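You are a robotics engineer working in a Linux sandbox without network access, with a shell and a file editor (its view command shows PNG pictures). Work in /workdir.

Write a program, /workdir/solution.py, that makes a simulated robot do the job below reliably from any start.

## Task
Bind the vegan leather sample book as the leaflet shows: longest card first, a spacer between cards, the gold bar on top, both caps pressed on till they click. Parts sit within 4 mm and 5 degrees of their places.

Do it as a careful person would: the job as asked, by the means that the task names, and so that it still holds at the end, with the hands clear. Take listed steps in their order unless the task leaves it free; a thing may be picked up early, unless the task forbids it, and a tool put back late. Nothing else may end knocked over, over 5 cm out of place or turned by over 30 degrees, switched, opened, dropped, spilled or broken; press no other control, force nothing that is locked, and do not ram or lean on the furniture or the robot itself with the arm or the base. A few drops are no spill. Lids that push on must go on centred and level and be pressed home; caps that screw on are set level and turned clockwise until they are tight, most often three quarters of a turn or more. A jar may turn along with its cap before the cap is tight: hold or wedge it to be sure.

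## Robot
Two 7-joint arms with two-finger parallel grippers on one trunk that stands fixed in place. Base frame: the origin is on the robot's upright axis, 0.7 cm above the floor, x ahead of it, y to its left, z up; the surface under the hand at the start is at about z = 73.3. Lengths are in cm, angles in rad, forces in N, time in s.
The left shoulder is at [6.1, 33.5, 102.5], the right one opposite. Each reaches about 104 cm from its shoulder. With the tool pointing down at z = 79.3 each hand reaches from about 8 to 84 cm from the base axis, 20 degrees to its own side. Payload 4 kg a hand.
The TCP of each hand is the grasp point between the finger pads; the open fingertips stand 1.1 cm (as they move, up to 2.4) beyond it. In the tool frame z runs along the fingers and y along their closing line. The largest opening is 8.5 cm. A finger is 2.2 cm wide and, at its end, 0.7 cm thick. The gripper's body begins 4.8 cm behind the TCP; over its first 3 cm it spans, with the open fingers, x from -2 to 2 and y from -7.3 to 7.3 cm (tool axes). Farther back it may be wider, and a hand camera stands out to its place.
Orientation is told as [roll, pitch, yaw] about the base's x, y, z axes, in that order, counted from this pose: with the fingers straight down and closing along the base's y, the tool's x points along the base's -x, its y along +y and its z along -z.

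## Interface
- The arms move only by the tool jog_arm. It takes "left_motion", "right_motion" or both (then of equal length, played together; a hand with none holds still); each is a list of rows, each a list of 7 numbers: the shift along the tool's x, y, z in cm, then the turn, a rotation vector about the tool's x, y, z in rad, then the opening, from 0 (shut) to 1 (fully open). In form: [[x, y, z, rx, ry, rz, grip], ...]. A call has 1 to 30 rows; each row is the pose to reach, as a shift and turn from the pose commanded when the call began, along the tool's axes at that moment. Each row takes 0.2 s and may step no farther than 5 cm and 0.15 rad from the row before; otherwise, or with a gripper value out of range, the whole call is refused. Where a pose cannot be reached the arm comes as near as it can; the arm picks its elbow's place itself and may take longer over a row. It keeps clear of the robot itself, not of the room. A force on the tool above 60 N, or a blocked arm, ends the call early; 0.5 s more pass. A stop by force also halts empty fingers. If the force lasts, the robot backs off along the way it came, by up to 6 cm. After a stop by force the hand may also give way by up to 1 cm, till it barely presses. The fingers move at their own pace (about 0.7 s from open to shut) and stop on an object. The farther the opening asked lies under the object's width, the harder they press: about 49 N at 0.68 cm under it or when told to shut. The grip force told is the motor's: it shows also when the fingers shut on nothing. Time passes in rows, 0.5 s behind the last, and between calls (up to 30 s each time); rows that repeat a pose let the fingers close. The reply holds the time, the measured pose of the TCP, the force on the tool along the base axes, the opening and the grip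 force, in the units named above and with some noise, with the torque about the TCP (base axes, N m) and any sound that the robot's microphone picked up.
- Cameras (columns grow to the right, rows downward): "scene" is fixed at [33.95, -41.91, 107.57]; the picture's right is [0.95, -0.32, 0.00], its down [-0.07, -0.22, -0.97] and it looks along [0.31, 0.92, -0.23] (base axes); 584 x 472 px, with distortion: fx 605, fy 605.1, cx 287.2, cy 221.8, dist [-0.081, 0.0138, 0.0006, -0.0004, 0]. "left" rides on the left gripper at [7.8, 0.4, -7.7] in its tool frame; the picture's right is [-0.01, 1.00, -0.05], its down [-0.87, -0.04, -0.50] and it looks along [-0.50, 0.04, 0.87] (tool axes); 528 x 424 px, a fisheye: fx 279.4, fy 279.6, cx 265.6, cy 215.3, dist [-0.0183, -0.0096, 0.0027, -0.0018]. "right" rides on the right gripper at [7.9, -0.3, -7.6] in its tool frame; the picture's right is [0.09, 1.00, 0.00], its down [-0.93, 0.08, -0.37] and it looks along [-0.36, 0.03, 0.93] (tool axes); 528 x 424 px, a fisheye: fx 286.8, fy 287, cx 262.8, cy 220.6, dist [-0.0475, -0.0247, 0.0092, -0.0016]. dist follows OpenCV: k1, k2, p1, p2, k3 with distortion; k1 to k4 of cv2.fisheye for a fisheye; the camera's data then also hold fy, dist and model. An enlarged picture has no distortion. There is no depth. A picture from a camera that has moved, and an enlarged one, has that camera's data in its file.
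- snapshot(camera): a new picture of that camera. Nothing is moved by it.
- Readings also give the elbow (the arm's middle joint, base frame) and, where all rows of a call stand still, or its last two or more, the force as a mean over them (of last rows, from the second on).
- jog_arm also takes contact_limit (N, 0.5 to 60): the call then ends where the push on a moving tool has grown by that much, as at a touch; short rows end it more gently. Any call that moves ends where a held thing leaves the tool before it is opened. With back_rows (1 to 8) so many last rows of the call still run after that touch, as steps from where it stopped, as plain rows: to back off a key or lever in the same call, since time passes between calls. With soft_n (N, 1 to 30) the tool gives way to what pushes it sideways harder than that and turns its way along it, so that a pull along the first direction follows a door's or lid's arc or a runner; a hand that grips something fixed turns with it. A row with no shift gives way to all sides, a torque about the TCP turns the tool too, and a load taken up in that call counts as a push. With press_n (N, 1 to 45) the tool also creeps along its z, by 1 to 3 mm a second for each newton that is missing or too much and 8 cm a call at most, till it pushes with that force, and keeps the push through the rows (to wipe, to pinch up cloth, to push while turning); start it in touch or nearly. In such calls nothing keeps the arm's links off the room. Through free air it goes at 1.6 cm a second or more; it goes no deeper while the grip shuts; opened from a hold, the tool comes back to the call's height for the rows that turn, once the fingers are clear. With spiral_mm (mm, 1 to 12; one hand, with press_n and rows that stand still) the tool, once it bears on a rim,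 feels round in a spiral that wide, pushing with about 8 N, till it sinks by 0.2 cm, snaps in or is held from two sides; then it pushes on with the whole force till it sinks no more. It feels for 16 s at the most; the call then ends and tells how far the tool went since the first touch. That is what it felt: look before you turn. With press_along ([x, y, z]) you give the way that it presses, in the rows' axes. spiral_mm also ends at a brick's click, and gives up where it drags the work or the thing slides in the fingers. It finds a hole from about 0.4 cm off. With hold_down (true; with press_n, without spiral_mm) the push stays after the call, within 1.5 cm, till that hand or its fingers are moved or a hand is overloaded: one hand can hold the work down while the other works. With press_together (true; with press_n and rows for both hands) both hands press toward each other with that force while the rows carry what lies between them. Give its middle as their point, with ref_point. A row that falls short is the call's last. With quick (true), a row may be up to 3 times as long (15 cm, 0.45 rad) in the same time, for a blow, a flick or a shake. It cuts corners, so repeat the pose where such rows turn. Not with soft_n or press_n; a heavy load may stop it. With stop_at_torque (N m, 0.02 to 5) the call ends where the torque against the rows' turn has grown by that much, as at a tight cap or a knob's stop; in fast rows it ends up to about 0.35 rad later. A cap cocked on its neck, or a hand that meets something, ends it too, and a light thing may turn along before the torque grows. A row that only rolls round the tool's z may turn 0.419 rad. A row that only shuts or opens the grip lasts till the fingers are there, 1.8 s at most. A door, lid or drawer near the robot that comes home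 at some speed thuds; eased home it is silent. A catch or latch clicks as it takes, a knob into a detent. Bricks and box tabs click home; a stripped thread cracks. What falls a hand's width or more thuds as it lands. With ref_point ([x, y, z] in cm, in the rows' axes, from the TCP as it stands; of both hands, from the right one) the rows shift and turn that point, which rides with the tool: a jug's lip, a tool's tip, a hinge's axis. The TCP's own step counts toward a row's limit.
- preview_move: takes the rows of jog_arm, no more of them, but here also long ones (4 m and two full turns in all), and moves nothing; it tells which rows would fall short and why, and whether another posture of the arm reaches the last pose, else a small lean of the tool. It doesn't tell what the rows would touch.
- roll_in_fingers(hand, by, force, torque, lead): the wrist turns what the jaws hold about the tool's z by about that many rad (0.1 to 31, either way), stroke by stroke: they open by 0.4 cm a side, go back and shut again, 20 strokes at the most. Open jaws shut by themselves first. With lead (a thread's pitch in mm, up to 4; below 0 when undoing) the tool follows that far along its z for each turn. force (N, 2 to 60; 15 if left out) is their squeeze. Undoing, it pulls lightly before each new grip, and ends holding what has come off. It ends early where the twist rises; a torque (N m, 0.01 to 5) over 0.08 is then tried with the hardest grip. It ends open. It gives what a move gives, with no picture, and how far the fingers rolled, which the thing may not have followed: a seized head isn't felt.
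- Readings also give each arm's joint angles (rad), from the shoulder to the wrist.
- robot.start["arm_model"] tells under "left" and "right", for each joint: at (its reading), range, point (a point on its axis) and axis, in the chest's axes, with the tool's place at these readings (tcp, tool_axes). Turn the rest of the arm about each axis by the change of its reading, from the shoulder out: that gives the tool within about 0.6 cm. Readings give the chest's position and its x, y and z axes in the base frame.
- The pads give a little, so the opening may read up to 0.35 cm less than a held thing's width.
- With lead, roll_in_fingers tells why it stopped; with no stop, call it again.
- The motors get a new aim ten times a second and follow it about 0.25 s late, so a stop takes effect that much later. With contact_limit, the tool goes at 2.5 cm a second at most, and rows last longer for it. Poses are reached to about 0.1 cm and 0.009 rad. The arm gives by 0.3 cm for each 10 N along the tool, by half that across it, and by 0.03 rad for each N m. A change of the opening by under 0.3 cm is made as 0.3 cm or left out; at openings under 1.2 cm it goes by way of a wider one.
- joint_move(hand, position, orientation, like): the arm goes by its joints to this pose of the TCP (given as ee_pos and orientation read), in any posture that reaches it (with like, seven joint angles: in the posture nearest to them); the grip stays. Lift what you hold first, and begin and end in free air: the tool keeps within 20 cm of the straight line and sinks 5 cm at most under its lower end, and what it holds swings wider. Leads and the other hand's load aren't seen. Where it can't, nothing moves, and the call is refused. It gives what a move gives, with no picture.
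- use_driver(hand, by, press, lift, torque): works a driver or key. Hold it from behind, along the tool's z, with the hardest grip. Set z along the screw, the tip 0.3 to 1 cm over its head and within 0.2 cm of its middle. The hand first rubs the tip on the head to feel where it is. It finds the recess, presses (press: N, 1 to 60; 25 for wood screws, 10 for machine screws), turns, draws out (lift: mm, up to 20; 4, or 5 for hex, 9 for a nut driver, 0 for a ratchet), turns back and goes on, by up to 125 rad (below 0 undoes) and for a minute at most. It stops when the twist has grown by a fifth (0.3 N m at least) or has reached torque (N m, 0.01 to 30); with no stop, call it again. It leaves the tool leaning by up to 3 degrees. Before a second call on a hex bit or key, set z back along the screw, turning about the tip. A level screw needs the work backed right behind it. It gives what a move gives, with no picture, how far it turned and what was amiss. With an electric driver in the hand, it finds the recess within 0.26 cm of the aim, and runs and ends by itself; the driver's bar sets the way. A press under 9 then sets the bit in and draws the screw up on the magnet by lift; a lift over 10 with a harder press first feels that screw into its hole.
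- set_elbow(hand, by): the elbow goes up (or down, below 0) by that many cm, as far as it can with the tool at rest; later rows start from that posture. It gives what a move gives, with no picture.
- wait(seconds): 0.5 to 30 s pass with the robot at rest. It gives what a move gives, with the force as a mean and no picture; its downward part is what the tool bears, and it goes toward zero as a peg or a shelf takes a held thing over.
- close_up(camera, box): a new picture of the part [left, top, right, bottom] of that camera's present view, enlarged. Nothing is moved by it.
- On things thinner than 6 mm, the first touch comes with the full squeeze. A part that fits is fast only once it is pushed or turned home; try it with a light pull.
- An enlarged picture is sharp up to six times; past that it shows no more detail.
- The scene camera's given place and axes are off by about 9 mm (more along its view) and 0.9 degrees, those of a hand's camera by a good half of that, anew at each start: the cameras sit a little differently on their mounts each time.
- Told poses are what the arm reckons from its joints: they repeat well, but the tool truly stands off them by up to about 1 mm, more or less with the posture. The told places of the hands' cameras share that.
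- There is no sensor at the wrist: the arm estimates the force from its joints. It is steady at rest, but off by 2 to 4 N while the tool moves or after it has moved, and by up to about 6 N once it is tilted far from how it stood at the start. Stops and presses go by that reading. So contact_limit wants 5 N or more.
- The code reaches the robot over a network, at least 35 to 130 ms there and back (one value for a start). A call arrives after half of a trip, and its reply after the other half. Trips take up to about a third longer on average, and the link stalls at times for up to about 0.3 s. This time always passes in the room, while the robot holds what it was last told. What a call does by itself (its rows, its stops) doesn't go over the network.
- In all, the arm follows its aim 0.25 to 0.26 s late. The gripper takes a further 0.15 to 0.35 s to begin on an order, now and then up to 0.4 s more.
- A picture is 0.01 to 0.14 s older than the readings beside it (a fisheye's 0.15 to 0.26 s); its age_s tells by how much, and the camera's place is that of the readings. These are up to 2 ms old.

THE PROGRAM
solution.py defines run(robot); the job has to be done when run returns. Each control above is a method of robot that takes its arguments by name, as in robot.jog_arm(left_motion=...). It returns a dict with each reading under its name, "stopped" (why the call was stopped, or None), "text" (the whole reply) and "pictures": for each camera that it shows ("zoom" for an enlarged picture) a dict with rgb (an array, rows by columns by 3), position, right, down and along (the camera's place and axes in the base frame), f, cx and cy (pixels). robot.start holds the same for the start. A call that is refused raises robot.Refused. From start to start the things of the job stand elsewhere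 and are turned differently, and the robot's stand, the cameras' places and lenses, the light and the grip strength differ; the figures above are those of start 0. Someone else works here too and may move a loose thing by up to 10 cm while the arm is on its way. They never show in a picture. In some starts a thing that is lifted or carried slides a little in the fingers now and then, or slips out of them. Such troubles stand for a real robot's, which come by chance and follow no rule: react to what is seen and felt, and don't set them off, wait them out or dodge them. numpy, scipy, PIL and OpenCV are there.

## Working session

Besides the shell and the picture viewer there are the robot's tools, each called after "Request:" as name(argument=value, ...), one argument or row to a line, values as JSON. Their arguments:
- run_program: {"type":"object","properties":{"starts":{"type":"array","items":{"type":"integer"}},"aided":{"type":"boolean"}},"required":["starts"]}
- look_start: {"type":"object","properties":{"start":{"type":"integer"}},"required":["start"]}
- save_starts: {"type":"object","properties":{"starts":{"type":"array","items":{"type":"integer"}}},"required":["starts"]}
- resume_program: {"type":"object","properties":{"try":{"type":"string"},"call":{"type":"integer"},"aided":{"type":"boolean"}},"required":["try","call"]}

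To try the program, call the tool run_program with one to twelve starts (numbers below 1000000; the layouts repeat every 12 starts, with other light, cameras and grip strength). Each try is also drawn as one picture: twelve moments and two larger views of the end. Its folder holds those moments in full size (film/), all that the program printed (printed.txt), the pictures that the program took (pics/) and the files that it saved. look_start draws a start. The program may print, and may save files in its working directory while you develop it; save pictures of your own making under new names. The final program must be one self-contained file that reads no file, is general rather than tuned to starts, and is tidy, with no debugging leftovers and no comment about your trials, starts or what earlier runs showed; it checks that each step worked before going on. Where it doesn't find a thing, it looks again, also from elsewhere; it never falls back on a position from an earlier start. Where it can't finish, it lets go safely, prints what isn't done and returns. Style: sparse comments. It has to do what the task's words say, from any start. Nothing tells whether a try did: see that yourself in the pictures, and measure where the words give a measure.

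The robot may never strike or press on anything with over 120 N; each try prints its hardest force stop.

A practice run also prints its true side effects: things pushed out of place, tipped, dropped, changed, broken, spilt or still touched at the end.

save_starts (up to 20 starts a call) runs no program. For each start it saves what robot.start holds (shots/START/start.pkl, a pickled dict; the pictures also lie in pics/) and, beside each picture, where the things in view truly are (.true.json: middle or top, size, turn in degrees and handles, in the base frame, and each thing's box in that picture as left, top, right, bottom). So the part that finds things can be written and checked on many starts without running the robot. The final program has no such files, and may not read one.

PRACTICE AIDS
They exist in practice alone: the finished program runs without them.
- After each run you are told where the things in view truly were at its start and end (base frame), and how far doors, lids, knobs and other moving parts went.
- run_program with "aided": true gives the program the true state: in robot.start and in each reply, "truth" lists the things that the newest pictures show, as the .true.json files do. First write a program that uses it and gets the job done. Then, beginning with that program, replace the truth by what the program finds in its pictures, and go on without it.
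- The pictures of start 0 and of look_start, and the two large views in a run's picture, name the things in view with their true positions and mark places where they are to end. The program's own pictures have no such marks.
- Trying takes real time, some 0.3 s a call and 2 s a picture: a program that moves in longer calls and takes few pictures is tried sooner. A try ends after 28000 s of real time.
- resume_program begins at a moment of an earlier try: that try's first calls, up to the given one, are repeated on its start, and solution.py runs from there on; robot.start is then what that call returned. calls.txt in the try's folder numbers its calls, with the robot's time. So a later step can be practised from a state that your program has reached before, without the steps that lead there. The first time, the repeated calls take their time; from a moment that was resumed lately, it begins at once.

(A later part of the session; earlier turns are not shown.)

```bash
cd /workdir && cat src/g_job.py
```

```text
# ---------------------------------------------------------------- the job

class Binder:
    def __init__(self, robot):
        self.robot = robot
        self.hand = Hand(robot)
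        self.bench = Bench(self.hand)
        self.held = None  # in the tool's frame
        self.lay_down_at = self.card_opening = None
        self.strays, self.tried, self.nudged = [], [], False

    def get_ready(self):
        p, R = pose_in(self.robot.start, "right")
        way = R.T @ ([24, -18, max(p[2], 106)] - p)
        shares = np.linspace(0, 1, int(norm(way) / 4) + 2)[1:]
        self.robot.jog_arm(right_motion=[[*map(float, way * share), 0, 0, 0, 1] for share in shares])
        self.hand.travel(np.array([55.0, 45, 110]), leaning(0, 0.26), splits=0)
        self.bench.get_acquainted()
        self.card_opening = WIDTH * self.bench.scale - 0.05
        self.bring_within_reach()

    def go_up(self):
        self.hand.rise(self.bench.aloft(self.hand.p)[2])

    def clear_view(self):
        if self.hand.opening < 5:
            self.hand.set_opening(6.5)

    def draw_base(self, way):
        hand, bench = self.hand, self.bench
        R, width = leaning(bench.posts.yaw, LEAN), BASE_WIDTH * bench.scale
        p = bench.posts.at([POST_INSET - BASE_LENGTH + 2, 0, -POST_HEIGHT - 1.2]) - R @ heel(width)
        hand.travel(bench.aloft(p), R)
        hand.set_opening(FULL_OPENING)
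        if hand.lower(p, 0.4) < 0.5:
            hand.set_opening(width - 0.5)
            hand.jog(p + way, step=0.3, rest=2, contact_limit=20)
            hand.set_opening(FULL_OPENING)
        about = replace(bench.posts, p=bench.posts.p + (hand.p - p) * [1, 1, 0])
        self.go_up()
        if not bench.measure_posts(about):
            bench.find_base(bench.searches(p))

    def bring_within_reach(self):
        """Slides the base nearer if it lies too far off to work at."""
        hand, bench = self.hand, self.bench
        inward = yawed(hand.arm.bearing(bench.posts.p)) @ [-1, 0, 0]
        way = next((way for way in (0, 2.5, 3.5, 4.5, 7, 10) if bench.lean_for((way - 0.7) * inward)), 0)
        way = forced(self, way)  # DEV
        log("DRAW" if way else "draw", way)
        if way:
            self.draw_base(way * inward)
        bench.lean = bench.lean_for(-0.7 * inward) or bench.lean_for(0 * inward)
        log("lean", bench.lean)
        if not bench.lean:
            raise Trouble("the posts are out of reach")

    # Taking a part

    def hover(self, kind, rank):
        """Goes above a loose part of this kind; gives the part as seen from there, and the view."""
        hand, bench = self.hand, self.bench
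        self.clear_view()
        for _ in range(6):
            wanted = [part for part in bench.parts
                      if (part.kind, part.rank) == (kind, rank) and best_grasp(bench, [part])]
            if not wanted:
                break
            surest = max(part.quality for part in wanted)
            grasp = best_grasp(bench, [part for part in wanted if part.quality > surest - 0.12])
            hand.travel(bench.aloft(grasp.p), grasp.R)
            view = hand.look(footprint(grasp.part).mean(0), 10)
            seen = bench.parts_in(view, grasp.part.p, 14)
            log("seen", *seen)
            bench.forget(grasp.part.p)
            bench.remember(seen)
            for part in seen:
                if (part.kind, part.rank) == (kind, rank) and norm((part.p - grasp.part.p)[:2]) < 1.4:
                    bench.forget(part.p)
                    return part, view
            log("NOT THERE", grasp.part)
        raise Trouble("it was not found")

    def pinch(self):
        """Shuts just till the pads bear, so that a card stays flat."""
        hand, opening = self.hand, self.card_opening
        for _ in range(7):
            hand.set_opening(opening)
            squeeze = hand.squeeze
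            hand.settle()
            squeeze = (squeeze + hand.squeeze) / 2
            if 1.6 < squeeze < 8:
                break
            opening += -0.028 if squeeze < 8 else 0.04
            hand.set_opening(opening + 0.45)
        if hand.holds() and not self.bench.bound:
            self.card_opening = opening

    def pick(self, kind, rank):
        hand, bench = self.hand, self.bench
        part, view = self.hover(kind, rank)
        grasp = best_grasp(bench, [replace(part, R=yawed(part.yaw))])
        if not grasp or not bench.lies_ready(part):
            raise Trouble("it cannot be taken as it lies")
        if norm(twist(grasp.R @ hand.R.T)) > 0.2:
            hand.travel(bench.aloft(grasp.p), grasp.R)
        hand.asked = grasp.opening
        hand.jog(grasp.p + 2.2 * UP, grasp.R, rest=2, contact_limit=10)
        close = hand.look(grasp.part.at([-1, 0, 0]), 4.5)
        if kind == "cap":
            part = fit([close], grasp.part, RIM, grow=0.05)
        else:
            part = fit([view, close], grasp.part, outline_of(part), rise=0.5, tilt=0.02)
        log("close", part)
        if part.quality < 0.65:
            raise Trouble("it did not stay where it was seen")
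        shift = yawed(0 if kind == "cap" else part.yaw - grasp.part.yaw)
        p = part.p + shift @ (grasp.p - grasp.part.p)
        log("grasp", grasp.merit, grasp.opening)
        hand.jog(p + 1.8 * UP, shift @ grasp.R)
        short = hand.lower(p, 0.3)
        if short > 0.45:
            raise Trouble("the fingers met something")
        self.lay_down_at = hand.p, hand.R
        self.take(replace(part, scale=bench.scale), grasp.width)
        self.held.p[1] = 0

    def take(self, part, width):
        hand = self.hand
        if part.kind == "card":
            self.pinch()
        else:
            hand.set_opening(0 if part.kind == "cap" else width - 0.3)
        if not hand.holds() or abs(hand.opening - width) > 0.3:
            raise Trouble("the fingers missed it")
        self.take_as_held(part)
        self.go_up()
        self.check_grip()

    def nudge(self, part):
        """Draws a fallen part into the open with the fingertips."""
        hand, bench = self.hand, self.bench
        p, R = fingertips_on(bench, footprint(part).mean(0))
        hand.travel(bench.aloft(p), R)
        hand.set_opening(0)
        if hand.lower(p + UP, 0.5) < 0.5 and hand.lower(p - 0.5 * UP, 0.2) < 0.9:
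            p[2] = hand.p[2] + 0.15
            hand.jog(*hand.loaded(p + bench.way_out(part), R, 5), step=0.25, rest=2, contact_limit=15)
        self.go_up()

    def seek(self, kind, rank, place):
        bench = self.bench
        self.clear_view()
        for views in bench.searches(place):
            part = bench.find_stray_cap(views) if kind == "cap" else bench.find_stray(views, kind, rank)
            if part:
                return part
        raise Trouble("it was not found")

    def needs_rescue(self, part):
        bench = self.bench
        if "cap" in part.kind:
            return part.kind != "cap"
        on_rest = bench.lies_ready(part) and abs(part.p[2] - bench.tray_z) < 0.8
        tried_here = any(norm(part.p - old.p) < 1 for old in self.strays)
        return bench.homes_for(part) and (tried_here or not on_rest)

    def retrieve(self, kind, rank, place):
        """Seeks a part that has gone astray, and sets it down where it can be taken properly."""
        hand, bench = self.hand, self.bench
        part = self.seek(kind, rank, place)
        log("STRAY", part); side(self, part.p, 9)
        if not self.needs_rescue(part):
            self.strays.append(part)
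            bench.remember([part])
            return
        if kind == "cap":
            bench.forget(part.p)
            grasp, self.lay_down_at = righting_grasp(bench, part, self.tried)
        else:
            grasp, self.lay_down_at = rescue_grasp(bench, part, self.tried)
            self.nudged = grasp.merit < 2 and not self.nudged
            if self.nudged:
                log("NUDGE", bench.way_out(part), grasp.merit)
                self.nudge(part)
                raise Trouble("there is no room for the fingers beside it")
        log("rescue", grasp.merit, grasp.opening, np.degrees(twist(part.R.T @ grasp.R @ FINGERS_DOWN)), part.R.T @ (grasp.p - part.p))
        self.tried.append(grasp)
        before = grasp.p + 1.5 * part.R[:, 2]
        hand.travel(bench.aloft(before), grasp.R)
        hand.set_opening(grasp.opening)
        if hand.lower(before, 0.5) > 0.5 or hand.lower(grasp.p, 0.2) > 0.7:
            raise Trouble("the fingers met something")
        self.take(replace(part, kind=kind), grasp.width)
        self.put_back()

    # The part in the hand

    def take_as_held(self, part):
        self.held = replace(part, p=self.hand.R.T @ (part.p - self.hand.p), R=self.hand.R.T @ part.R)

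    def held_now(self):
        return replace(self.held, p=self.hand.p + self.hand.R @ self.held.p, R=self.hand.R @ self.held.R)

    def check_grip(self):
        if not self.hand.holds():
            raise Trouble("it slipped out of the fingers")

    def see_held(self, view):
        due = self.held_now()
        outline, is_cap = outline_of(due), due.kind == "cap"
        leeway = {"cap": dict(grow=0.05), "bar": dict(rise=0.1, tilt=0.02)}.get(due.kind, dict(rise=0.4, tilt=0.05))
        part = fit([view], due, outline, **leeway)
        if part.quality < 0.85:
            scales, yaws = due.scale * np.array([0.96, 1, 1.04]), due.yaw + np.radians([-5, 0, 5])
            roughs = Plan(view, due.p, width_of(due) / 2 + 1.5, 14).find(
                due.kind, RIM if is_cap else strip_outline(0), scales, yaws, 0.3, 0.4, 3)
            others = [fit([view], replace(due, p=rough.p), outline, **leeway) for rough in roughs]
            part = max([part, *others], key=lambda p: p.quality)
        log("held", due, part)
        return replace(part, R=due.R, scale=due.scale) if is_cap else part

    def axes_for(self, kind):
        """How a part of this kind is to be turned at the posts."""
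        posts = self.bench.posts
        return yawed(self.hand.arm.bearing(posts.p)) if kind == "cap" else posts.R

    def tool_for(self, p):
        """The tool's pose that has the held part at p, turned for the posts."""
        R = self.axes_for(self.held.kind) @ self.held.R.T
        return p - R @ self.held.p, R

    def line_up(self, spot):
        """Sees the held part and the posts in one picture, then holds it just over this spot."""
        hand, bench = self.hand, self.bench
        back = max(((hand.lens_p - self.held.p) @ self.held.R)[0] + 3.5, 3.0)
        over = spot + (THICK[self.held.kind] + 0.3) * UP
        for attempt in range(4):
            if attempt == 2:
                bench.find_base(bench.searches(bench.posts.at([-6, 0, 0])))
            behind = bench.posts.at(spot) - (back + 2.5 * (attempt % 2)) * self.axes_for(self.held.kind)[:, 0]
            p, R = self.tool_for(behind)
            if not hand.reaches(bench.aloft(p), R):
                continue
            hand.travel(bench.aloft(p), R)
            self.check_grip()
            view = hand.look(0.58 * behind + 0.42 * bench.posts.p, norm(behind - bench.posts.p) / 2 + 2.8)
            tips = find_tips(view, bench.posts, 0.8, bench.capped)
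            if tips:
                break
        else:
            raise Trouble("the posts were not seen")
        log("posts now", tips)
        bench.posts = tips
        part = self.see_held(view)
        if part.quality > 0.45:
            self.take_as_held(part)
        hand.jog(*self.tool_for(tips.at(over)))
        self.check_grip()

    def has_slid(self, view, by):
        part = self.see_held(view)
        moves = part.at(HOLES) - self.held_now().at(HOLES)
        tipped = part.kind == "card" and abs(moves[:, 2]).max() > 0.4
        return part.quality < 0.45 or abs(moves[:, :2]).max() > by or tipped

    # Binding

    def thread(self):
        hand, bench = self.hand, self.bench
        for attempt in range(5):
            self.go_up()
            self.line_up(np.zeros(3))
            if attempt < 2 and self.has_slid(hand.look(bench.posts.p, 3.5), 0.13):
                log("AGAIN over")
                continue
            short = hand.lower(hand.aim_p - 1.15 * UP, 0.2)
            self.check_grip()
            view = hand.look(bench.posts.p, 3.5)
            if short < 0.3 and not self.has_slid(view, 0.25) and find_tips(view, bench.posts, 0.3):
                break
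            log("AGAIN entry", short)
        else:
            raise Trouble("it would not go onto the posts")
        seat = bench.on_posts(self.held, bench.bound)
        floor = seat.p[2] - THICK[seat.kind] * bench.scale
        way = min(self.held_now().p[2] - seat.p[2], (hand.p + hand.R @ heel(hand.opening))[2] - floor) - 0.05
        p = hand.aim_p - way * UP
        for _ in range(2):
            if hand.lower(p, 0.4) < 0.3 or not hand.holds():
                break
            log("AGAIN lower")
            hand.jog(np.append(p[:2], hand.p[2] + 0.4), step=0.2)
        self.let_go()

    def let_go(self):
        self.hand.set_opening(self.hand.opening + (0.9 if self.hand.opening > 3 else 0.6))
        self.held = None
        self.go_up()

    def put_back(self):
        """Empties the hand without dropping anything; tells whether it held a part."""
        hand = self.hand
        self.go_up() if self.held else self.let_go()
        if self.held and hand.holds():
            p, R = self.lay_down_at
            hand.travel(self.bench.aloft(p), R)
        if self.held and hand.holds():
            hand.lower(p, 0.5)
            self.bench.remember([replace(self.held_now(), quality=2)])
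            self.let_go()
            return True
        self.held = None
        return False

    def lies_on_top(self, part):
        hand, bench = self.hand, self.bench
        due = bench.on_posts(part, bench.bound)
        for back in (0, 7):
            if back:
                bearing = hand.arm.bearing(due.p)
                hand.travel(bench.aloft(due.p + yawed(bearing) @ [-back, 3, 0]), leaning(bearing, LEAN))
            view = hand.look(due.p, 5)
            seen = fit([view], due, outline_of(due), rise=0.1, tilt=0.02)
            kind = bench.kind_by(view.colour(due, np.linspace(-0.7, 0.7, 8), np.linspace(-2.5, 2.5, 24)))
            log("placed", due, seen, kind)
            if kind == part.kind and seen.quality > 0.45 and norm((seen.p - due.p)[:2]) < 0.4:
                return True
            log("AGAIN top")
        return False

    def add(self, kind, rank):
        self.pick(kind, rank)
        part = self.held
        if kind == "cap":
            return self.press_on(HOLES[self.bench.capped])
        try:
            self.thread()
        except Trouble:
            if self.hand.holds() or norm((self.held_now().p - self.bench.posts.p)[:2]) > 1:
                raise
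            self.let_go()
        if not self.lies_on_top(part):
            raise Trouble("it does not lie on the stack")
        self.bench.bound.append(part)

    def press_till_click(self, forces):
        for force in forces:
            if not self.hand.clicked:
                self.hand.press(force)
                self.hand.settle()

    def press_with_fingertips(self, hole):
        hand, bench = self.hand, self.bench
        R = self.axes_for("cap") @ leaning(0, LEAN)
        bar = bench.on_posts(bench.bound[-1], bench.bound[:-1])
        p = bar.at(hole + [-0.1, 0, THICK["cap"] + CAP_DOME + 0.25]) - R @ heel(0)
        hand.jog(p + UP, R)
        hand.set_opening(0)
        hand.lower(p, 0.3)
        hand.lower(p - 0.7 * UP, 0.15)
        self.press_till_click((28, 38, 48))
        hand.jog(p + UP)

    def press_on(self, hole):
        hand, bench = self.hand, self.bench
        for _ in range(5):
            self.line_up(hole)
            hand.clicked = False
            entered = hand.lower(hand.aim_p - 0.8 * UP, 0.1) < 0.2
            seated = entered and hand.lower(hand.aim_p - 0.7 * UP, 0.15) > 0.12
            if seated or hand.clicked:
                break
            log("AGAIN cap", entered)
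            self.go_up()
        else:
            raise Trouble("it would not go onto its post")
        self.press_till_click((18, 27, 36, 44))
        log("clicked", hand.clicked)
        self.let_go()
        if not hand.clicked:
            self.press_with_fingertips(hole)
        if not hand.clicked:
            raise Trouble("it did not click")
        bench.capped += 1
        self.go_up()
        side(self, bench.posts.p, 4)

    def keep_trying(self, kind, rank):
        lost_at = None
        for left in reversed(range(10)):
            try:
                if lost_at is not None:
                    self.retrieve(kind, rank, lost_at)
                return self.add(kind, rank)
            except Trouble as trouble:
                log("TROUBLE", trouble)
                lost_at = None if self.put_back() else self.hand.p
                if not left:
                    raise
                self.bring_within_reach()

    def steps_left(self):
        return ORDER[len(self.bench.bound):] + [("cap", -1)] * (2 - self.bench.capped)

    def bind(self):
        for kind, rank in self.steps_left():
            log("=====", kind, len(self.bench.bound) // 2)
            self.keep_trying(kind, rank)

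    def withdraw(self):
        hand = self.hand
        hand.jog(hand.p + yawed(hand.arm.bearing(hand.p)) @ [-20, 0, 12])


def run(robot):
    binder = Binder(robot)
    try:
        binder.get_ready()
        binder.bind()
        print("The book is bound and both caps have clicked.")
    except (Trouble, robot.Refused) as trouble:
        left = [f"card {rank + 1}" if kind == "card" else kind for kind, rank in binder.steps_left()]
        print(f"Stopped at the {left[0]}: {trouble}. Not done: {', '.join(left)}.")
    binder.withdraw()
```

```bash
cd /workdir && cat src/a_head.py src/b_vision.py src/c_find.py
```

```text
"""Binds the vegan leather sample book with the left hand and its camera.

The hand leans forward, so that it reaches the posts and its camera looks down on the work.
A part's frame has x toward the bound end of the book, y along the pair of holes and z up.
"""
import re
from dataclasses import dataclass, replace
from itertools import chain, islice, product

import cv2
import numpy as np
from scipy import fft
from scipy.optimize import least_squares
from scipy.spatial import cKDTree
from scipy.spatial.transform import Rotation

# Proportions of the kit in cm; their common scale is measured.
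WIDTH, STRIP, PITCH, HOLE = 5.6, 2.0, 3.4, 0.32
THICK = {"card": 0.25, "spacer": 0.3, "bar": 0.7, "cap": 1.2}
LEATHER, LEATHER_START, LABEL = 0.25, -1.2, (0.2, 1.08, 2.03)
LENGTHS = 15.2 - 1.3 * np.arange(8)
BASE_LENGTH, BASE_WIDTH, BASE_HEIGHT, POST_INSET = 16.6, 7.2, 1.8, 1.8
POST_HEIGHT, POST_TIP = 5.6, 0.15
CAP_RADIUS, CAP_DOME, CAP_GROOVE = 0.75, 0.3, 0.15
ORDER = [step for rank in range(8) for step in (("card", rank), ("spacer" if rank < 7 else "bar", -1))]

TABLE_ABOUT, TRAY_HEIGHT, TRAY_BOARD = 73.8, 2.0, 0.4
FULL_OPENING, FINGER, LEAN = 8.5, 0.75, np.radians(30)
ALOFT = 3.6  # the TCP's height over the posts when the hand travels
SHOULDER_STIFFNESS = 55000  # N cm for each rad
UP = np.array([0.0, 0.0, 1.0])
FINGERS_DOWN = np.diag([-1.0, 1.0, -1.0])


class Trouble(Exception):
    """A step did not work."""


def turn(vector):
    return Rotation.from_rotvec(vector).as_matrix()


def yawed(angle):
    return turn(UP * angle)


def wrap(angle):
    return (angle + np.pi) % (2 * np.pi) - np.pi


def norm(v):
    return float(np.linalg.norm(v))


def finger_reach(opening):
    """How far the fingertips stand beyond the TCP at this opening."""
    return np.sqrt(5.75 ** 2 - (opening / 2 - 0.56) ** 2) - 3.3


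# ---------------------------------------------------------------- pictures

class View:
    """An enlarged picture of the hand camera. mount is the camera's error: turn, then shift."""

    def __init__(self, picture, tool_p, tool_R, opening, mount):
        self.image = cv2.GaussianBlur(picture["rgb"].astype(np.float32), (0, 0), 0.7)
        self.told_p = np.array(picture["position"], float)
        self.told_R = np.column_stack([picture[k] for k in ("right", "down", "along")])
        self.f = picture["f"]
        self.c = np.array([picture["cx"], picture["cy"]])
        self.tool_p, self.tool_R, self.opening = tool_p, tool_R, opening
        self.set_mount(mount)

    def set_mount(self, mount):
        self.R = self.told_R @ turn(mount[:3])
        self.p = self.told_p + self.told_R @ mount[3:]
        self.clear = np.zeros(self.image.shape[:2], np.uint8)
        self.clear[2:-2, 2:-2] = 1
        w, z = self.opening / 2, finger_reach(self.opening)
        pad = [(0.95, w, z), (0.95, w + 0.7, z), (1.1, w, z - 0.4), (1.1, w + 0.7, z - 0.4),
               (0.8, w + 1.3, z - 1.0), (1.1, w, z - 4.0), (1.1, w + 1.5, z - 4.0)]
        links = [(2, w + 0.1, z - 3.9), (2, w + 3.2, z - 4.5), (2, 0.5, -7.5), (2, 7, -7.5)]
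        body = [(1.6, 0, -7.0), (1.6, 3.5, -7.0), (3.8, 0, -8.5), (3.8, 3.5, -8.5)]
        for solid in (pad, links, body):
            for side in (-1, 1):
                corners = np.array([(sx * x, side * y, z) for x, y, z in solid for sx in (-1, 1)])
                uv = np.clip(self.project(self.tool_p + corners @ self.tool_R.T), -2e4, 2e4)
                cv2.fillConvexPoly(self.clear, cv2.convexHull(uv.astype(np.int32)), 0)

    def project(self, points):
        q = (points - self.p) @ self.R
        return self.c + self.f * q[..., :2] / np.maximum(q[..., 2:], 0.3)

    def rays(self, uv):
        return np.append((uv - self.c) / self.f, np.ones_like(uv[..., :1]), axis=-1) @ self.R.T

    def slid_to(self, point, z):
        """The point at height z that is seen in the same place."""
        return self.p + (point - self.p) * (z - self.p[2]) / (point[2] - self.p[2])

    def middle(self, z):
        return self.slid_to(self.p + self.rays(np.array(self.image.shape[1::-1]) / 2), z)

    def pixels(self, uv):
        """Colours on a 2-D array of picture points, and which of them are in clear view."""
        uv = uv.astype(np.float32)
        return (cv2.remap(self.image, uv, None, cv2.INTER_LINEAR, borderMode=cv2.BORDER_REPLICATE),
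                cv2.remap(self.clear, uv, None, cv2.INTER_NEAREST) > 0)

    def patch(self, part, xs, ys, z=0.0):
        grid = np.stack(np.meshgrid(xs, ys, [z], indexing="ij"), -1)[:, :, 0]
        return self.pixels(self.project(part.at(grid)))

    def colour(self, part, xs, ys, z=0.0):
        colours, clear = self.patch(part, xs, ys, z)
        return np.median(colours[clear] if clear.any() else colours.reshape(-1, 3), axis=0)


class Plan:
    """A view redrawn from above on a level square, with the directions of its edges."""

    def __init__(self, view, middle, half, res):
        self.res, self.size = res, int(2 * half * res) + 1
        self.corner = np.array(middle, float) - [half, half, 0]
        steps = np.arange(self.size) / res
        grid = self.corner + np.stack(np.meshgrid(steps, steps, [0.0], indexing="ij"), -1)[:, :, 0]
        shrink = view.f / norm(view.p - middle) / res
        image = cv2.GaussianBlur(view.image, (0, 0), 0.45 * shrink) if shrink > 1.2 else view.image
        uv = view.project(grid).astype(np.float32)
        self.image = cv2.remap(image, uv, None, cv2.INTER_LINEAR, borderMode=cv2.BORDER_REPLICATE)
        self.clear = cv2.remap(view.clear, uv, None, cv2.INTER_NEAREST) > 0
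        soft = np.log(cv2.GaussianBlur(self.image, (0, 0), 0.6) + 40)
        slope = (cv2.Scharr(soft, -1, 0, 1) + 1j * cv2.Scharr(soft, -1, 1, 0)) / 32
        edges = (slope ** 2).sum(2) / ((abs(slope) ** 2).sum(2) + 0.03 ** 2) * self.clear
        self.edges = edges.astype(np.complex64)

    def match(self, outline, scales, yaws):
        """For each place: the best agreement with the outline, and its scale and yaw."""
        margin = int(np.hypot(*outline[:, :2].T).max() * max(scales) * self.res) + 2
        n = fft.next_fast_len(self.size + margin)
        spectrum = fft.fft2(self.edges, (n, n))
        best = np.full((3, self.size, self.size), -1.0, np.float32)
        for scale in scales:
            for yaw in yaws:
                spots = (outline[:, 0] + 1j * outline[:, 1]) * np.exp(1j * yaw) * scale * self.res
                normals = (outline[:, 3] + 1j * outline[:, 4]) * np.exp(1j * yaw)
                kernel = np.zeros((n, n), np.complex64)
                cells = np.rint(spots.real).astype(int) % n, np.rint(spots.imag).astype(int) % n
                np.add.at(kernel, cells, normals ** 2 / len(outline))
                score = fft.ifft2(spectrum * fft.fft2(kernel).conj()).real[:self.size, :self.size]
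                better = score > best[0]
                best[0][better], best[1][better], best[2][better] = score[better], scale, yaw
        return best

    def find(self, kind, outline, scales, yaws, least, apart=1.0, most=30):
        score, scale, yaw = self.match(outline, scales, yaws)
        found = []
        while len(found) < most and score.max() > least:
            i, j = np.unravel_index(score.argmax(), score.shape)
            p = self.corner + np.array([i, j, 0]) / self.res
            found.append(Part(kind, p, yawed(yaw[i, j]), float(scale[i, j]), float(score[i, j])))
            cv2.circle(score, (int(j), int(i)), int(apart * self.res), -1, -1)
        return found


# ---------------------------------------------------------------- shapes

@dataclass(eq=False)
class Part:
    kind: str
    p: np.ndarray
    R: np.ndarray
    scale: float
    quality: float = 0.0
    rank: int = -1

    def at(self, local):
        return self.p + self.scale * np.asarray(local, float) @ self.R.T

    @property
    def yaw(self):
        return float(np.arctan2(-self.R[0, 1], self.R[1, 1]))

    def reversed(self):
        return replace(self, R=self.R @ yawed(np.pi))


# An outline has one row for each edge point: x, y, z, its normal's x and y, and the wall's height.
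def line(a, b, normal, z=0.0, wall=0.0, step=0.2):
    count = max(2, int(norm(np.subtract(b, a)) / step))
    points = np.linspace(a, b, count + 2)[1:-1]
    return np.hstack([points, np.tile([z, *normal, wall], (count, 1))])


def rectangle(x0, x1, half, **style):
    return np.vstack([line((x0, -half), (x0, half), (-1, 0), **style),
                      line((x1, -half), (x1, half), (1, 0), **style),
                      line((x0, -half), (x1, -half), (0, -1), **style),
                      line((x0, half), (x1, half), (0, 1), **style)])


def circle(y, radius, sign=1, wall=0.0, count=24):
    a = np.arange(count) * 2 * np.pi / count
    c, s = np.cos(a), np.sin(a)
    return np.column_stack([radius * c, y + radius * s, 0 * a, sign * c, sign * s, 0 * a + wall])


def strip_outline(wall):
    holes = [circle(y, HOLE, -1, wall) for y in (-PITCH / 2, PITCH / 2)]
    return np.vstack([rectangle(-STRIP / 2, STRIP / 2, WIDTH / 2, wall=wall), *holes])


def edge_hits(view, part, outline, reach):
    """Seeks the edge across each outline point, up to reach cm away."""
    top = part.at(outline[:, :3])
    normal = outline[:, 3:5] @ part.R.T[:2]
    uv = view.project(top)
    along = view.project(top + 0.05 * np.cross(part.R[:, 2], normal)) - uv
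    along /= np.linalg.norm(along, axis=1, keepdims=True) + 1e-9
    across = along[:, ::-1] * [1, -1]
    gain = ((view.project(top + 0.05 * normal) - uv) * across).sum(1) / 0.05
    across *= np.sign(gain)[:, None]

    # Where a wall shows, the edge found may be its top or its foot.
    local = outline[:, :3].copy()
    local[:, 2] -= outline[:, 5] / 2 * (((view.p - top) * normal).sum(1) > 0)
    middle = view.project(part.at(local))
    doubt = abs(((middle - uv) * across).sum(1))

    px = float(np.median(abs(gain)))
    width = max(reach * px, 1.5) + doubt
    span = min(np.ceil(width.max()) + 2, 60)
    t = np.arange(-span, span + 0.1, 0.5)
    comb = middle[:, None] + t[None, :, None] * across[:, None]
    samples = [view.pixels(comb + k * along[:, None]) for k in (-1, 0, 1)]
    profile = sum(colours for colours, _ in samples) / 3
    slope = np.linalg.norm(profile[:, 2:] - profile[:, :-2], axis=2)
    t = t[1:-1]
    peak = np.zeros(slope.shape, bool)
    peak[:, 1:-1] = (slope[:, 1:-1] >= slope[:, 2:]) & (slope[:, 1:-1] > slope[:, :-2])
    near = abs(t) / width[:, None]
    merit = peak * (near <= 1) * np.sqrt(slope) * (1 - 0.5 * near ** 2)
    rows, k = np.arange(len(top)), np.clip(merit.argmax(1), 1, len(t) - 2)
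    a, b, c = slope[rows, k - 1], slope[rows, k], slope[rows, k + 1]
    offset = t[k] + 0.25 * np.clip((c - a) / (2 * b - a - c + 1e-6), -1, 1)
    seen = (samples[1][1][:, 1:-1] | (abs(t) > 2)).all(1)
    strength = np.clip((b - 2.5) / 5, 0, 1) * (merit[rows, k] > 0) * seen
    return dict(local=local, across=across, hit=middle + offset[:, None] * across, seen=seen,
                strength=strength, sigma=np.hypot(0.35 + 0.004 * px, 0.7 * doubt))


def fit(views, part, outline, rise=0.0, tilt=0.0, grow=0.0, reaches=(0.3, 0.15, 0.08, 0.05)):
    """Moves the part till its outline lies on the edges; rise, tilt and grow are its leeway."""
    leeway = np.array([5, 5, rise, tilt, tilt, 1, grow, 0.15]) + 1e-6
    x = np.zeros(8)

    def moved(x):
        return replace(part, p=part.p + x[:3], R=turn(x[3:6]) @ part.R, scale=part.scale + x[6])

    def misses(x):
        trial = moved(x)
        return np.concatenate([
            (((view.project(trial.at(h["local"])) - h["hit"]) * h["across"]).sum(1) + x[7])
            / h["sigma"] for view, h in zip(views, hits)])

    for reach in reaches:
        hits = [edge_hits(view, moved(x), outline, reach) for view in views]
        strength = np.concatenate([h["strength"] for h in hits])
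        for slack in (1 + 20 * reach, 1 + 8 * reach, 1 + 3 * reach):
            r = misses(x)
            J = np.column_stack([(misses(x + 1e-4 * e) - r) / 1e-4 for e in np.eye(8)])
            w = 0.1 * strength / (1 + (r / slack) ** 2)
            x -= np.linalg.solve(J.T * w @ J + np.diag(leeway ** -2), J.T @ (w * r) + x / leeway ** 2)
    seen = sum(h["seen"].sum() for h in hits)
    agreed = ((abs(misses(x)) < 2.2) & (strength > 0.2)).sum()
    return replace(moved(x), quality=agreed / max(seen, 0.6 * len(outline)))


# ---------------------------------------------------------------- finding things

HALF_TURN = np.radians(np.arange(0, 180, 5))
HOLES = np.array([[0, -PITCH / 2, 0], [0, PITCH / 2, 0]])
BOARD = rectangle(-BASE_LENGTH / 2, BASE_LENGTH / 2, BASE_WIDTH / 2, wall=BASE_HEIGHT, step=0.3)
RIM = circle(0, CAP_RADIUS, count=48)
FINE = (0.08, 0.05, 0.04, 0.03)


def best_apart(parts, distance):
    kept = []
    for part in sorted(parts, key=lambda p: -p.quality):
        if all(norm((part.p - other.p)[:2]) > distance for other in kept):
            kept.append(part)
    return kept


def outline_of(part):
    if part.kind == "cap":
        return RIM
    wall = THICK[part.kind]
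    if part.kind != "card":
        return strip_outline(wall)
    half, end = WIDTH / 2, STRIP / 2 - LENGTHS[part.rank]
    rows = [circle(y, HOLE, -1, wall) for y in HOLES[:, 1]]
    rows += [line((STRIP / 2, -half), (STRIP / 2, half), (1, 0), wall=wall),
             line((LEATHER_START, -half), (LEATHER_START, half), (1, 0), LEATHER, LEATHER, 0.4),
             line((end + LABEL[1], -LABEL[2]), (end + LABEL[1], LABEL[2]), (1, 0), LEATHER)]
    for side in (-1, 1):
        y = side * half
        rows += [line((LEATHER_START, y), (STRIP / 2, y), (0, side), wall=wall),
                 line((end, y - side * 0.06), (LEATHER_START, y - side * 0.06), (0, side),
                      LEATHER, LEATHER, 0.8)]
    return np.vstack(rows)


def face_colour(view, strip):
    """The colour between the holes, or None if that is hidden or patterned."""
    colours, clear = view.patch(strip, np.linspace(-0.7, 0.7, 9), np.linspace(-1.1, 1.1, 12))
    if clear.mean() < 0.5:
        return None
    x, y = np.nonzero(clear)
    shading, colours = np.column_stack([x ** 0, x, y, x * y, x * x, y * y]), colours[clear]
    pattern = colours - shading @ np.linalg.lstsq(shading, colours, rcond=None)[0]
    colour = np.median(colours, axis=0)
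    return colour if np.percentile(abs(pattern).max(1), 90) < 0.15 * (colour.max() + 40) else None


def as_card(view, strip):
    """The card whose tab this strip is: two straight sides run from it to a printed label."""
    xs = np.arange(LEATHER_START - 0.3, -LENGTHS[0] - 0.5, -0.05)
    ys = np.arange(-3.2, 3.21, 0.05)
    inner = abs(ys) < 1.75
    cards = []
    for card in (strip, strip.reversed()):
        colours, clear = view.patch(card, xs, ys, LEATHER)
        colours = np.log(cv2.GaussianBlur(colours, (0, 0), 0.8) + 20)
        columns = np.maximum(clear[:, inner].sum(1), 15)
        rise = (np.roll(colours, -2, 0) - np.roll(colours, 2, 0)).max(2)
        rise = (np.clip(rise, 0, 0.2) * clear)[:, inner].sum(1) / columns
        across = abs(np.roll(colours, -2, 1) - np.roll(colours, 2, 1)).max(2)
        print_ = (np.clip(across, 0, 0.3) * clear)[:, inner].sum(1) / columns
        sides = np.mean([(across[:, band].max(1) > 0.08) | ~clear[:, band].all(1)
                         for band in (abs(ys - y) < 0.27 for y in (-WIDTH / 2, WIDTH / 2))], axis=0)
        for k in range(30, len(xs) - 18):
            grain = np.median(print_[:k])
            if rise[k] >= max(0.09, *rise[k - 5:k + 6]) and print_[k + 5:k + 14].mean() > 1.5 * grain + 0.02:
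                misses = abs(LENGTHS - (STRIP / 2 + LABEL[1] - xs[k]))
                if misses.min() < 0.5 and sides[:k].mean() > 0.7 and clear[k - 5:k + 14, inner].mean() > 0.8:
                    card = replace(card, kind="card", rank=int(misses.argmin()))
                    cards.append(fit([view], card, outline_of(card), grow=0.1, tilt=0.02))
                break
    return max((c for c in cards if c.quality > 0.82), key=lambda c: c.quality, default=None)


def find_strips(view, middle, half, scales, least=0.6):
    outline = strip_outline(0.3)
    found = []
    for strip in Plan(view, middle, half, 8).find("strip", outline, scales, HALF_TURN, least):
        if face_colour(view, strip) is not None:
            found.append(fit([view], strip, outline, grow=0.1, tilt=0.02))
    found.sort(key=lambda s: -s.quality)
    return [s for s in found if s.quality > 0.65 and face_colour(view, s) is not None]


def aslant(view, part, normal, scale):
    """The part with this normal and scale whose holes are seen in the same places."""
    rays = part.at(HOLES) - view.p
    rays /= -(rays @ normal)[:, None]
    holes = view.p + rays * PITCH * scale / norm(rays[1] - rays[0])
    y = (holes[1] - holes[0]) / (PITCH * scale)
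    return replace(part, p=holes.mean(0), R=np.column_stack([np.cross(y, normal), y, normal]), scale=scale)


def find_fallen(views, like, middle, half, may_be):
    """Parts like this one that lie at any height and slant; may_be sifts the first guesses."""
    outline = outline_of(like)
    head = outline[outline[:, 0] > -4]
    yaws = np.radians(np.arange(0, 360 if like.kind == "card" else 180, 6))
    found = []
    for view in views:
        guesses = Plan(view, middle, half, 7).find(like.kind, head, like.scale * 1.065 ** np.arange(-5, 5), yaws, 0.4)
        for guess in [guess for guess in guesses if may_be(view, guess)][:3]:
            tries = [fit([view], aslant(view, guess, guess.R @ turn([x, y, 0]) @ UP, like.scale), head, 2, 0.15)
                     for x, y in product((0, -0.45, 0.45), repeat=2)]
            for part in sorted(tries, key=lambda part: -part.quality)[:4]:
                part = fit(views, replace(part, rank=like.rank), head, 2, 0.3, reaches=(0.5, 0.3, 0.15))
                found.append(fit(views, part, outline, 2, 0.3))
    log("fallen", *best_apart(found, 1.4))
    return best_apart([part for part in found if part.quality > 0.7], 1.4)


def hue(colour):
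    """Red and blue against green, in logarithms: a colour apart from its brightness."""
    c = np.log(np.asarray(colour, float) + 8)
    return c[..., [0, 2]] - c[..., [1]]


def commonest_hue(colours):
    hues = hue(colours)
    counts, us, vs = np.histogram2d(*hues.T, bins=np.arange(-1.2, 1.21, 0.04))
    i, j = np.unravel_index(cv2.GaussianBlur(counts, (0, 0), 1).argmax(), counts.shape)
    return np.array([us[i], vs[j]]) + 0.02


def colours_along(view, part, outline, outward):
    points = outline[:, :3] + outward * outline[:, [3, 4, 5]] * [1, 1, 0]
    colours, clear = view.pixels(view.project(part.at(points))[None])
    return colours[clear]


def share_of(colours, wanted_hue, within=0.2):
    return np.mean(np.linalg.norm(hue(colours) - wanted_hue, axis=1) < within) if len(colours) else 0.0


def find_boards(view, middle, half, scale, white, table_hue):
    """Dark wooden boards of the base's size that lie on the table."""
    boards = []
    yaws = np.radians(np.arange(0, 180, 2))
    for board in Plan(view, middle, half, 3).find("base", BOARD, [scale], yaws, 0.3, 3, 8):
        board = fit([view], board, BOARD, reaches=(0.6, 0.4, 0.25, 0.2))
        inside = colours_along(view, board, BOARD, -0.4)
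        if len(inside) < 0.6 * len(BOARD):
            continue
        red, blue = (hue(inside) - hue(white)).T
        wood = np.mean((red - blue > -0.08) & (red > 0) & (inside.mean(1) < 0.68 * white.mean()))
        table = share_of(colours_along(view, board, BOARD, 1.1), table_hue)
        if wood > 0.4 and table > 0.5 and board.quality > 0.4:
            boards.append(replace(board, quality=board.quality * wood * table * len(inside) / len(BOARD)))
    return boards


def find_caps(view, middle, half, scale, white, table_hue, least=0.7):
    """Caps that stand on the table: a round rim about a shining dome."""
    caps = []
    res = float(np.clip(0.6 * view.f / norm(view.p - middle), 8, 14))
    scales = scale * np.array([0.95, 1, 1.06])
    for rough in Plan(view, middle, half, res).find("cap", RIM, scales, [0], least, 1.0, 40):
        cap = fit([view], rough, RIM, grow=0.05, reaches=(0.15, 0.08, 0.05))
        rings = [colours_along(view, cap, RIM, -d) for d in (0.15, 0.3, 0.45, 0.6, 0.7)]
        if len(rings[3]) < len(RIM) / 2:
            continue
        dim, bright = np.percentile(np.vstack(rings).mean(1), [5, 97])
        shines = bright > 0.6 * white.mean() and dim > 0.25 * bright and rings[3].mean() > 0.58 * bright
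        table = share_of(colours_along(view, cap, RIM, 0.7), table_hue)
        if shines and table > 0.4:
            caps.append(replace(cap, scale=scale, quality=rough.quality * (1 + table) / 2))
    return caps


def as_toppled(view, cap):
    """The cap on its side with its dome toward x, or None: its barrel is even lengthwise but for a groove."""
    xs, around = [CAP_GROOVE, -0.7, 0.7, -0.5, -0.35, -0.2, -0.05, 0.35, 0.5], np.linspace(-0.8, 0.8, 16)
    barrel = np.array([[(x, CAP_RADIUS * np.sin(a), CAP_RADIUS * np.cos(a)) for a in around] for x in xs])
    best = cap = replace(cap, kind="toppled cap", quality=-1)
    for R, shift in product(map(yawed, np.radians(np.arange(0, 360, 3))), np.arange(-0.39, 0.4, 0.03)):
        way = replace(cap, p=cap.p + shift * R[:, 0], R=R)
        shades = np.log(view.pixels(view.project(way.at(barrel)))[0] + 10)
        shades -= shades[3:].mean(0)
        groove, ends, uneven = -np.median(shades[0]), abs(shades[1:3]).mean((1, 2)), abs(shades[3:]).mean()
        way.quality = min(groove, *ends) / (uneven + 0.01)
        best = max(best, way, key=lambda part: part.quality)
    log("barrel", best)
    return best if best.quality > 2.5 else None


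def free_tips(capped):
    return np.vstack([circle(y, POST_TIP) for y in HOLES[capped:, 1]])


def find_tips(view, about, within, capped=0):
    yaws = about.yaw + np.radians([0] if capped else np.arange(-6, 6.1, 1))
    plan = Plan(view, about.p, PITCH / 2 + POST_TIP + within, 40)
    found = plan.find("posts", free_tips(capped), [about.scale], yaws, 0.7 if capped else 0.55, 0.2, 1)
    log("tips", *found)
    return fit([view], found[0], free_tips(capped), reaches=FINE) if found else None


def calibrate(views, sightings, mount, scale):
    """The camera's error and the kit's scale, from strips seen in several views."""
    tracks = []
    for n, (view, strips) in enumerate(zip(views, sightings)):
        spots = [view.project(s.at(HOLES)) for s in strips]
        view.set_mount(mount)
        level = np.median([t["pose"][2] for t in tracks] or [s.p[2] for s in strips])
        holes = [np.array([view.slid_to(view.p + r, level) for r in view.rays(uv)]) for uv in spots]
        poses = [np.append(h.mean(0), np.arctan2(*(h[0] - h[1])[:2] * [1, -1])) for h in holes]
        pairs = [(k, t, (t["pose"] - pose)[:2]) for k, pose in enumerate(poses) for t in tracks
                 if norm((t["pose"] - pose)[:2]) < 3 and abs(np.sin(t["pose"][3] - pose[3])) < 0.08]
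        agreeing = max(([q for q in pairs if norm(q[2] - shift) < 1.2] for _, _, shift in pairs),
                       key=len, default=[])
        for k, track, _ in agreeing:
            same_way = np.cos(track["pose"][3] - poses[k][3]) > 0
            track["seen"].append((n, spots[k] if same_way else spots[k][::-1]))
        tracks += [dict(pose=pose, seen=[(n, spots[k])]) for k, pose in enumerate(poses)
                   if all(k != q[0] for q in agreeing)]
        shared = [t for t in tracks if len(t["seen"]) > 1]
        if not shared:
            continue
        owner, seen = zip(*[(k, s) for k, t in enumerate(shared) for s in t["seen"]])
        told_R = np.array([views[k].told_R for k, _ in seen])
        told_p = np.array([views[k].told_p for k, _ in seen])
        bearings = np.array([(uv - views[k].c) / views[k].f for k, uv in seen])

        def misses(x):
            pose = x[7:].reshape(-1, 4)[list(owner)]
            arm = x[6] * PITCH / 2 * np.column_stack([-np.sin(pose[:, 3]), np.cos(pose[:, 3]), 0 * pose[:, 3]])
            points = np.stack([pose[:, :3] - arm, pose[:, :3] + arm], 1)
            q = (points - (told_p + told_R @ x[3:6])[:, None]) @ (told_R @ turn(x[:3]))
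            miss = (q[..., :2] / q[..., 2:] - bearings).ravel() / 0.002
            return np.concatenate([miss, x[:3] / 0.015, x[3:6] / 0.8])

        start = np.concatenate([mount, [scale], *[t["pose"] for t in shared]])
        result = least_squares(misses, start, loss="soft_l1", x_scale="jac", max_nfev=60)
        mount, scale = result.x[:6], result.x[6]
        for track, pose in zip(shared, result.x[7:].reshape(-1, 4)):
            track["pose"] = pose
    return mount, scale, [t["pose"][:3] for t in tracks if len(t["seen"]) > 2]
```

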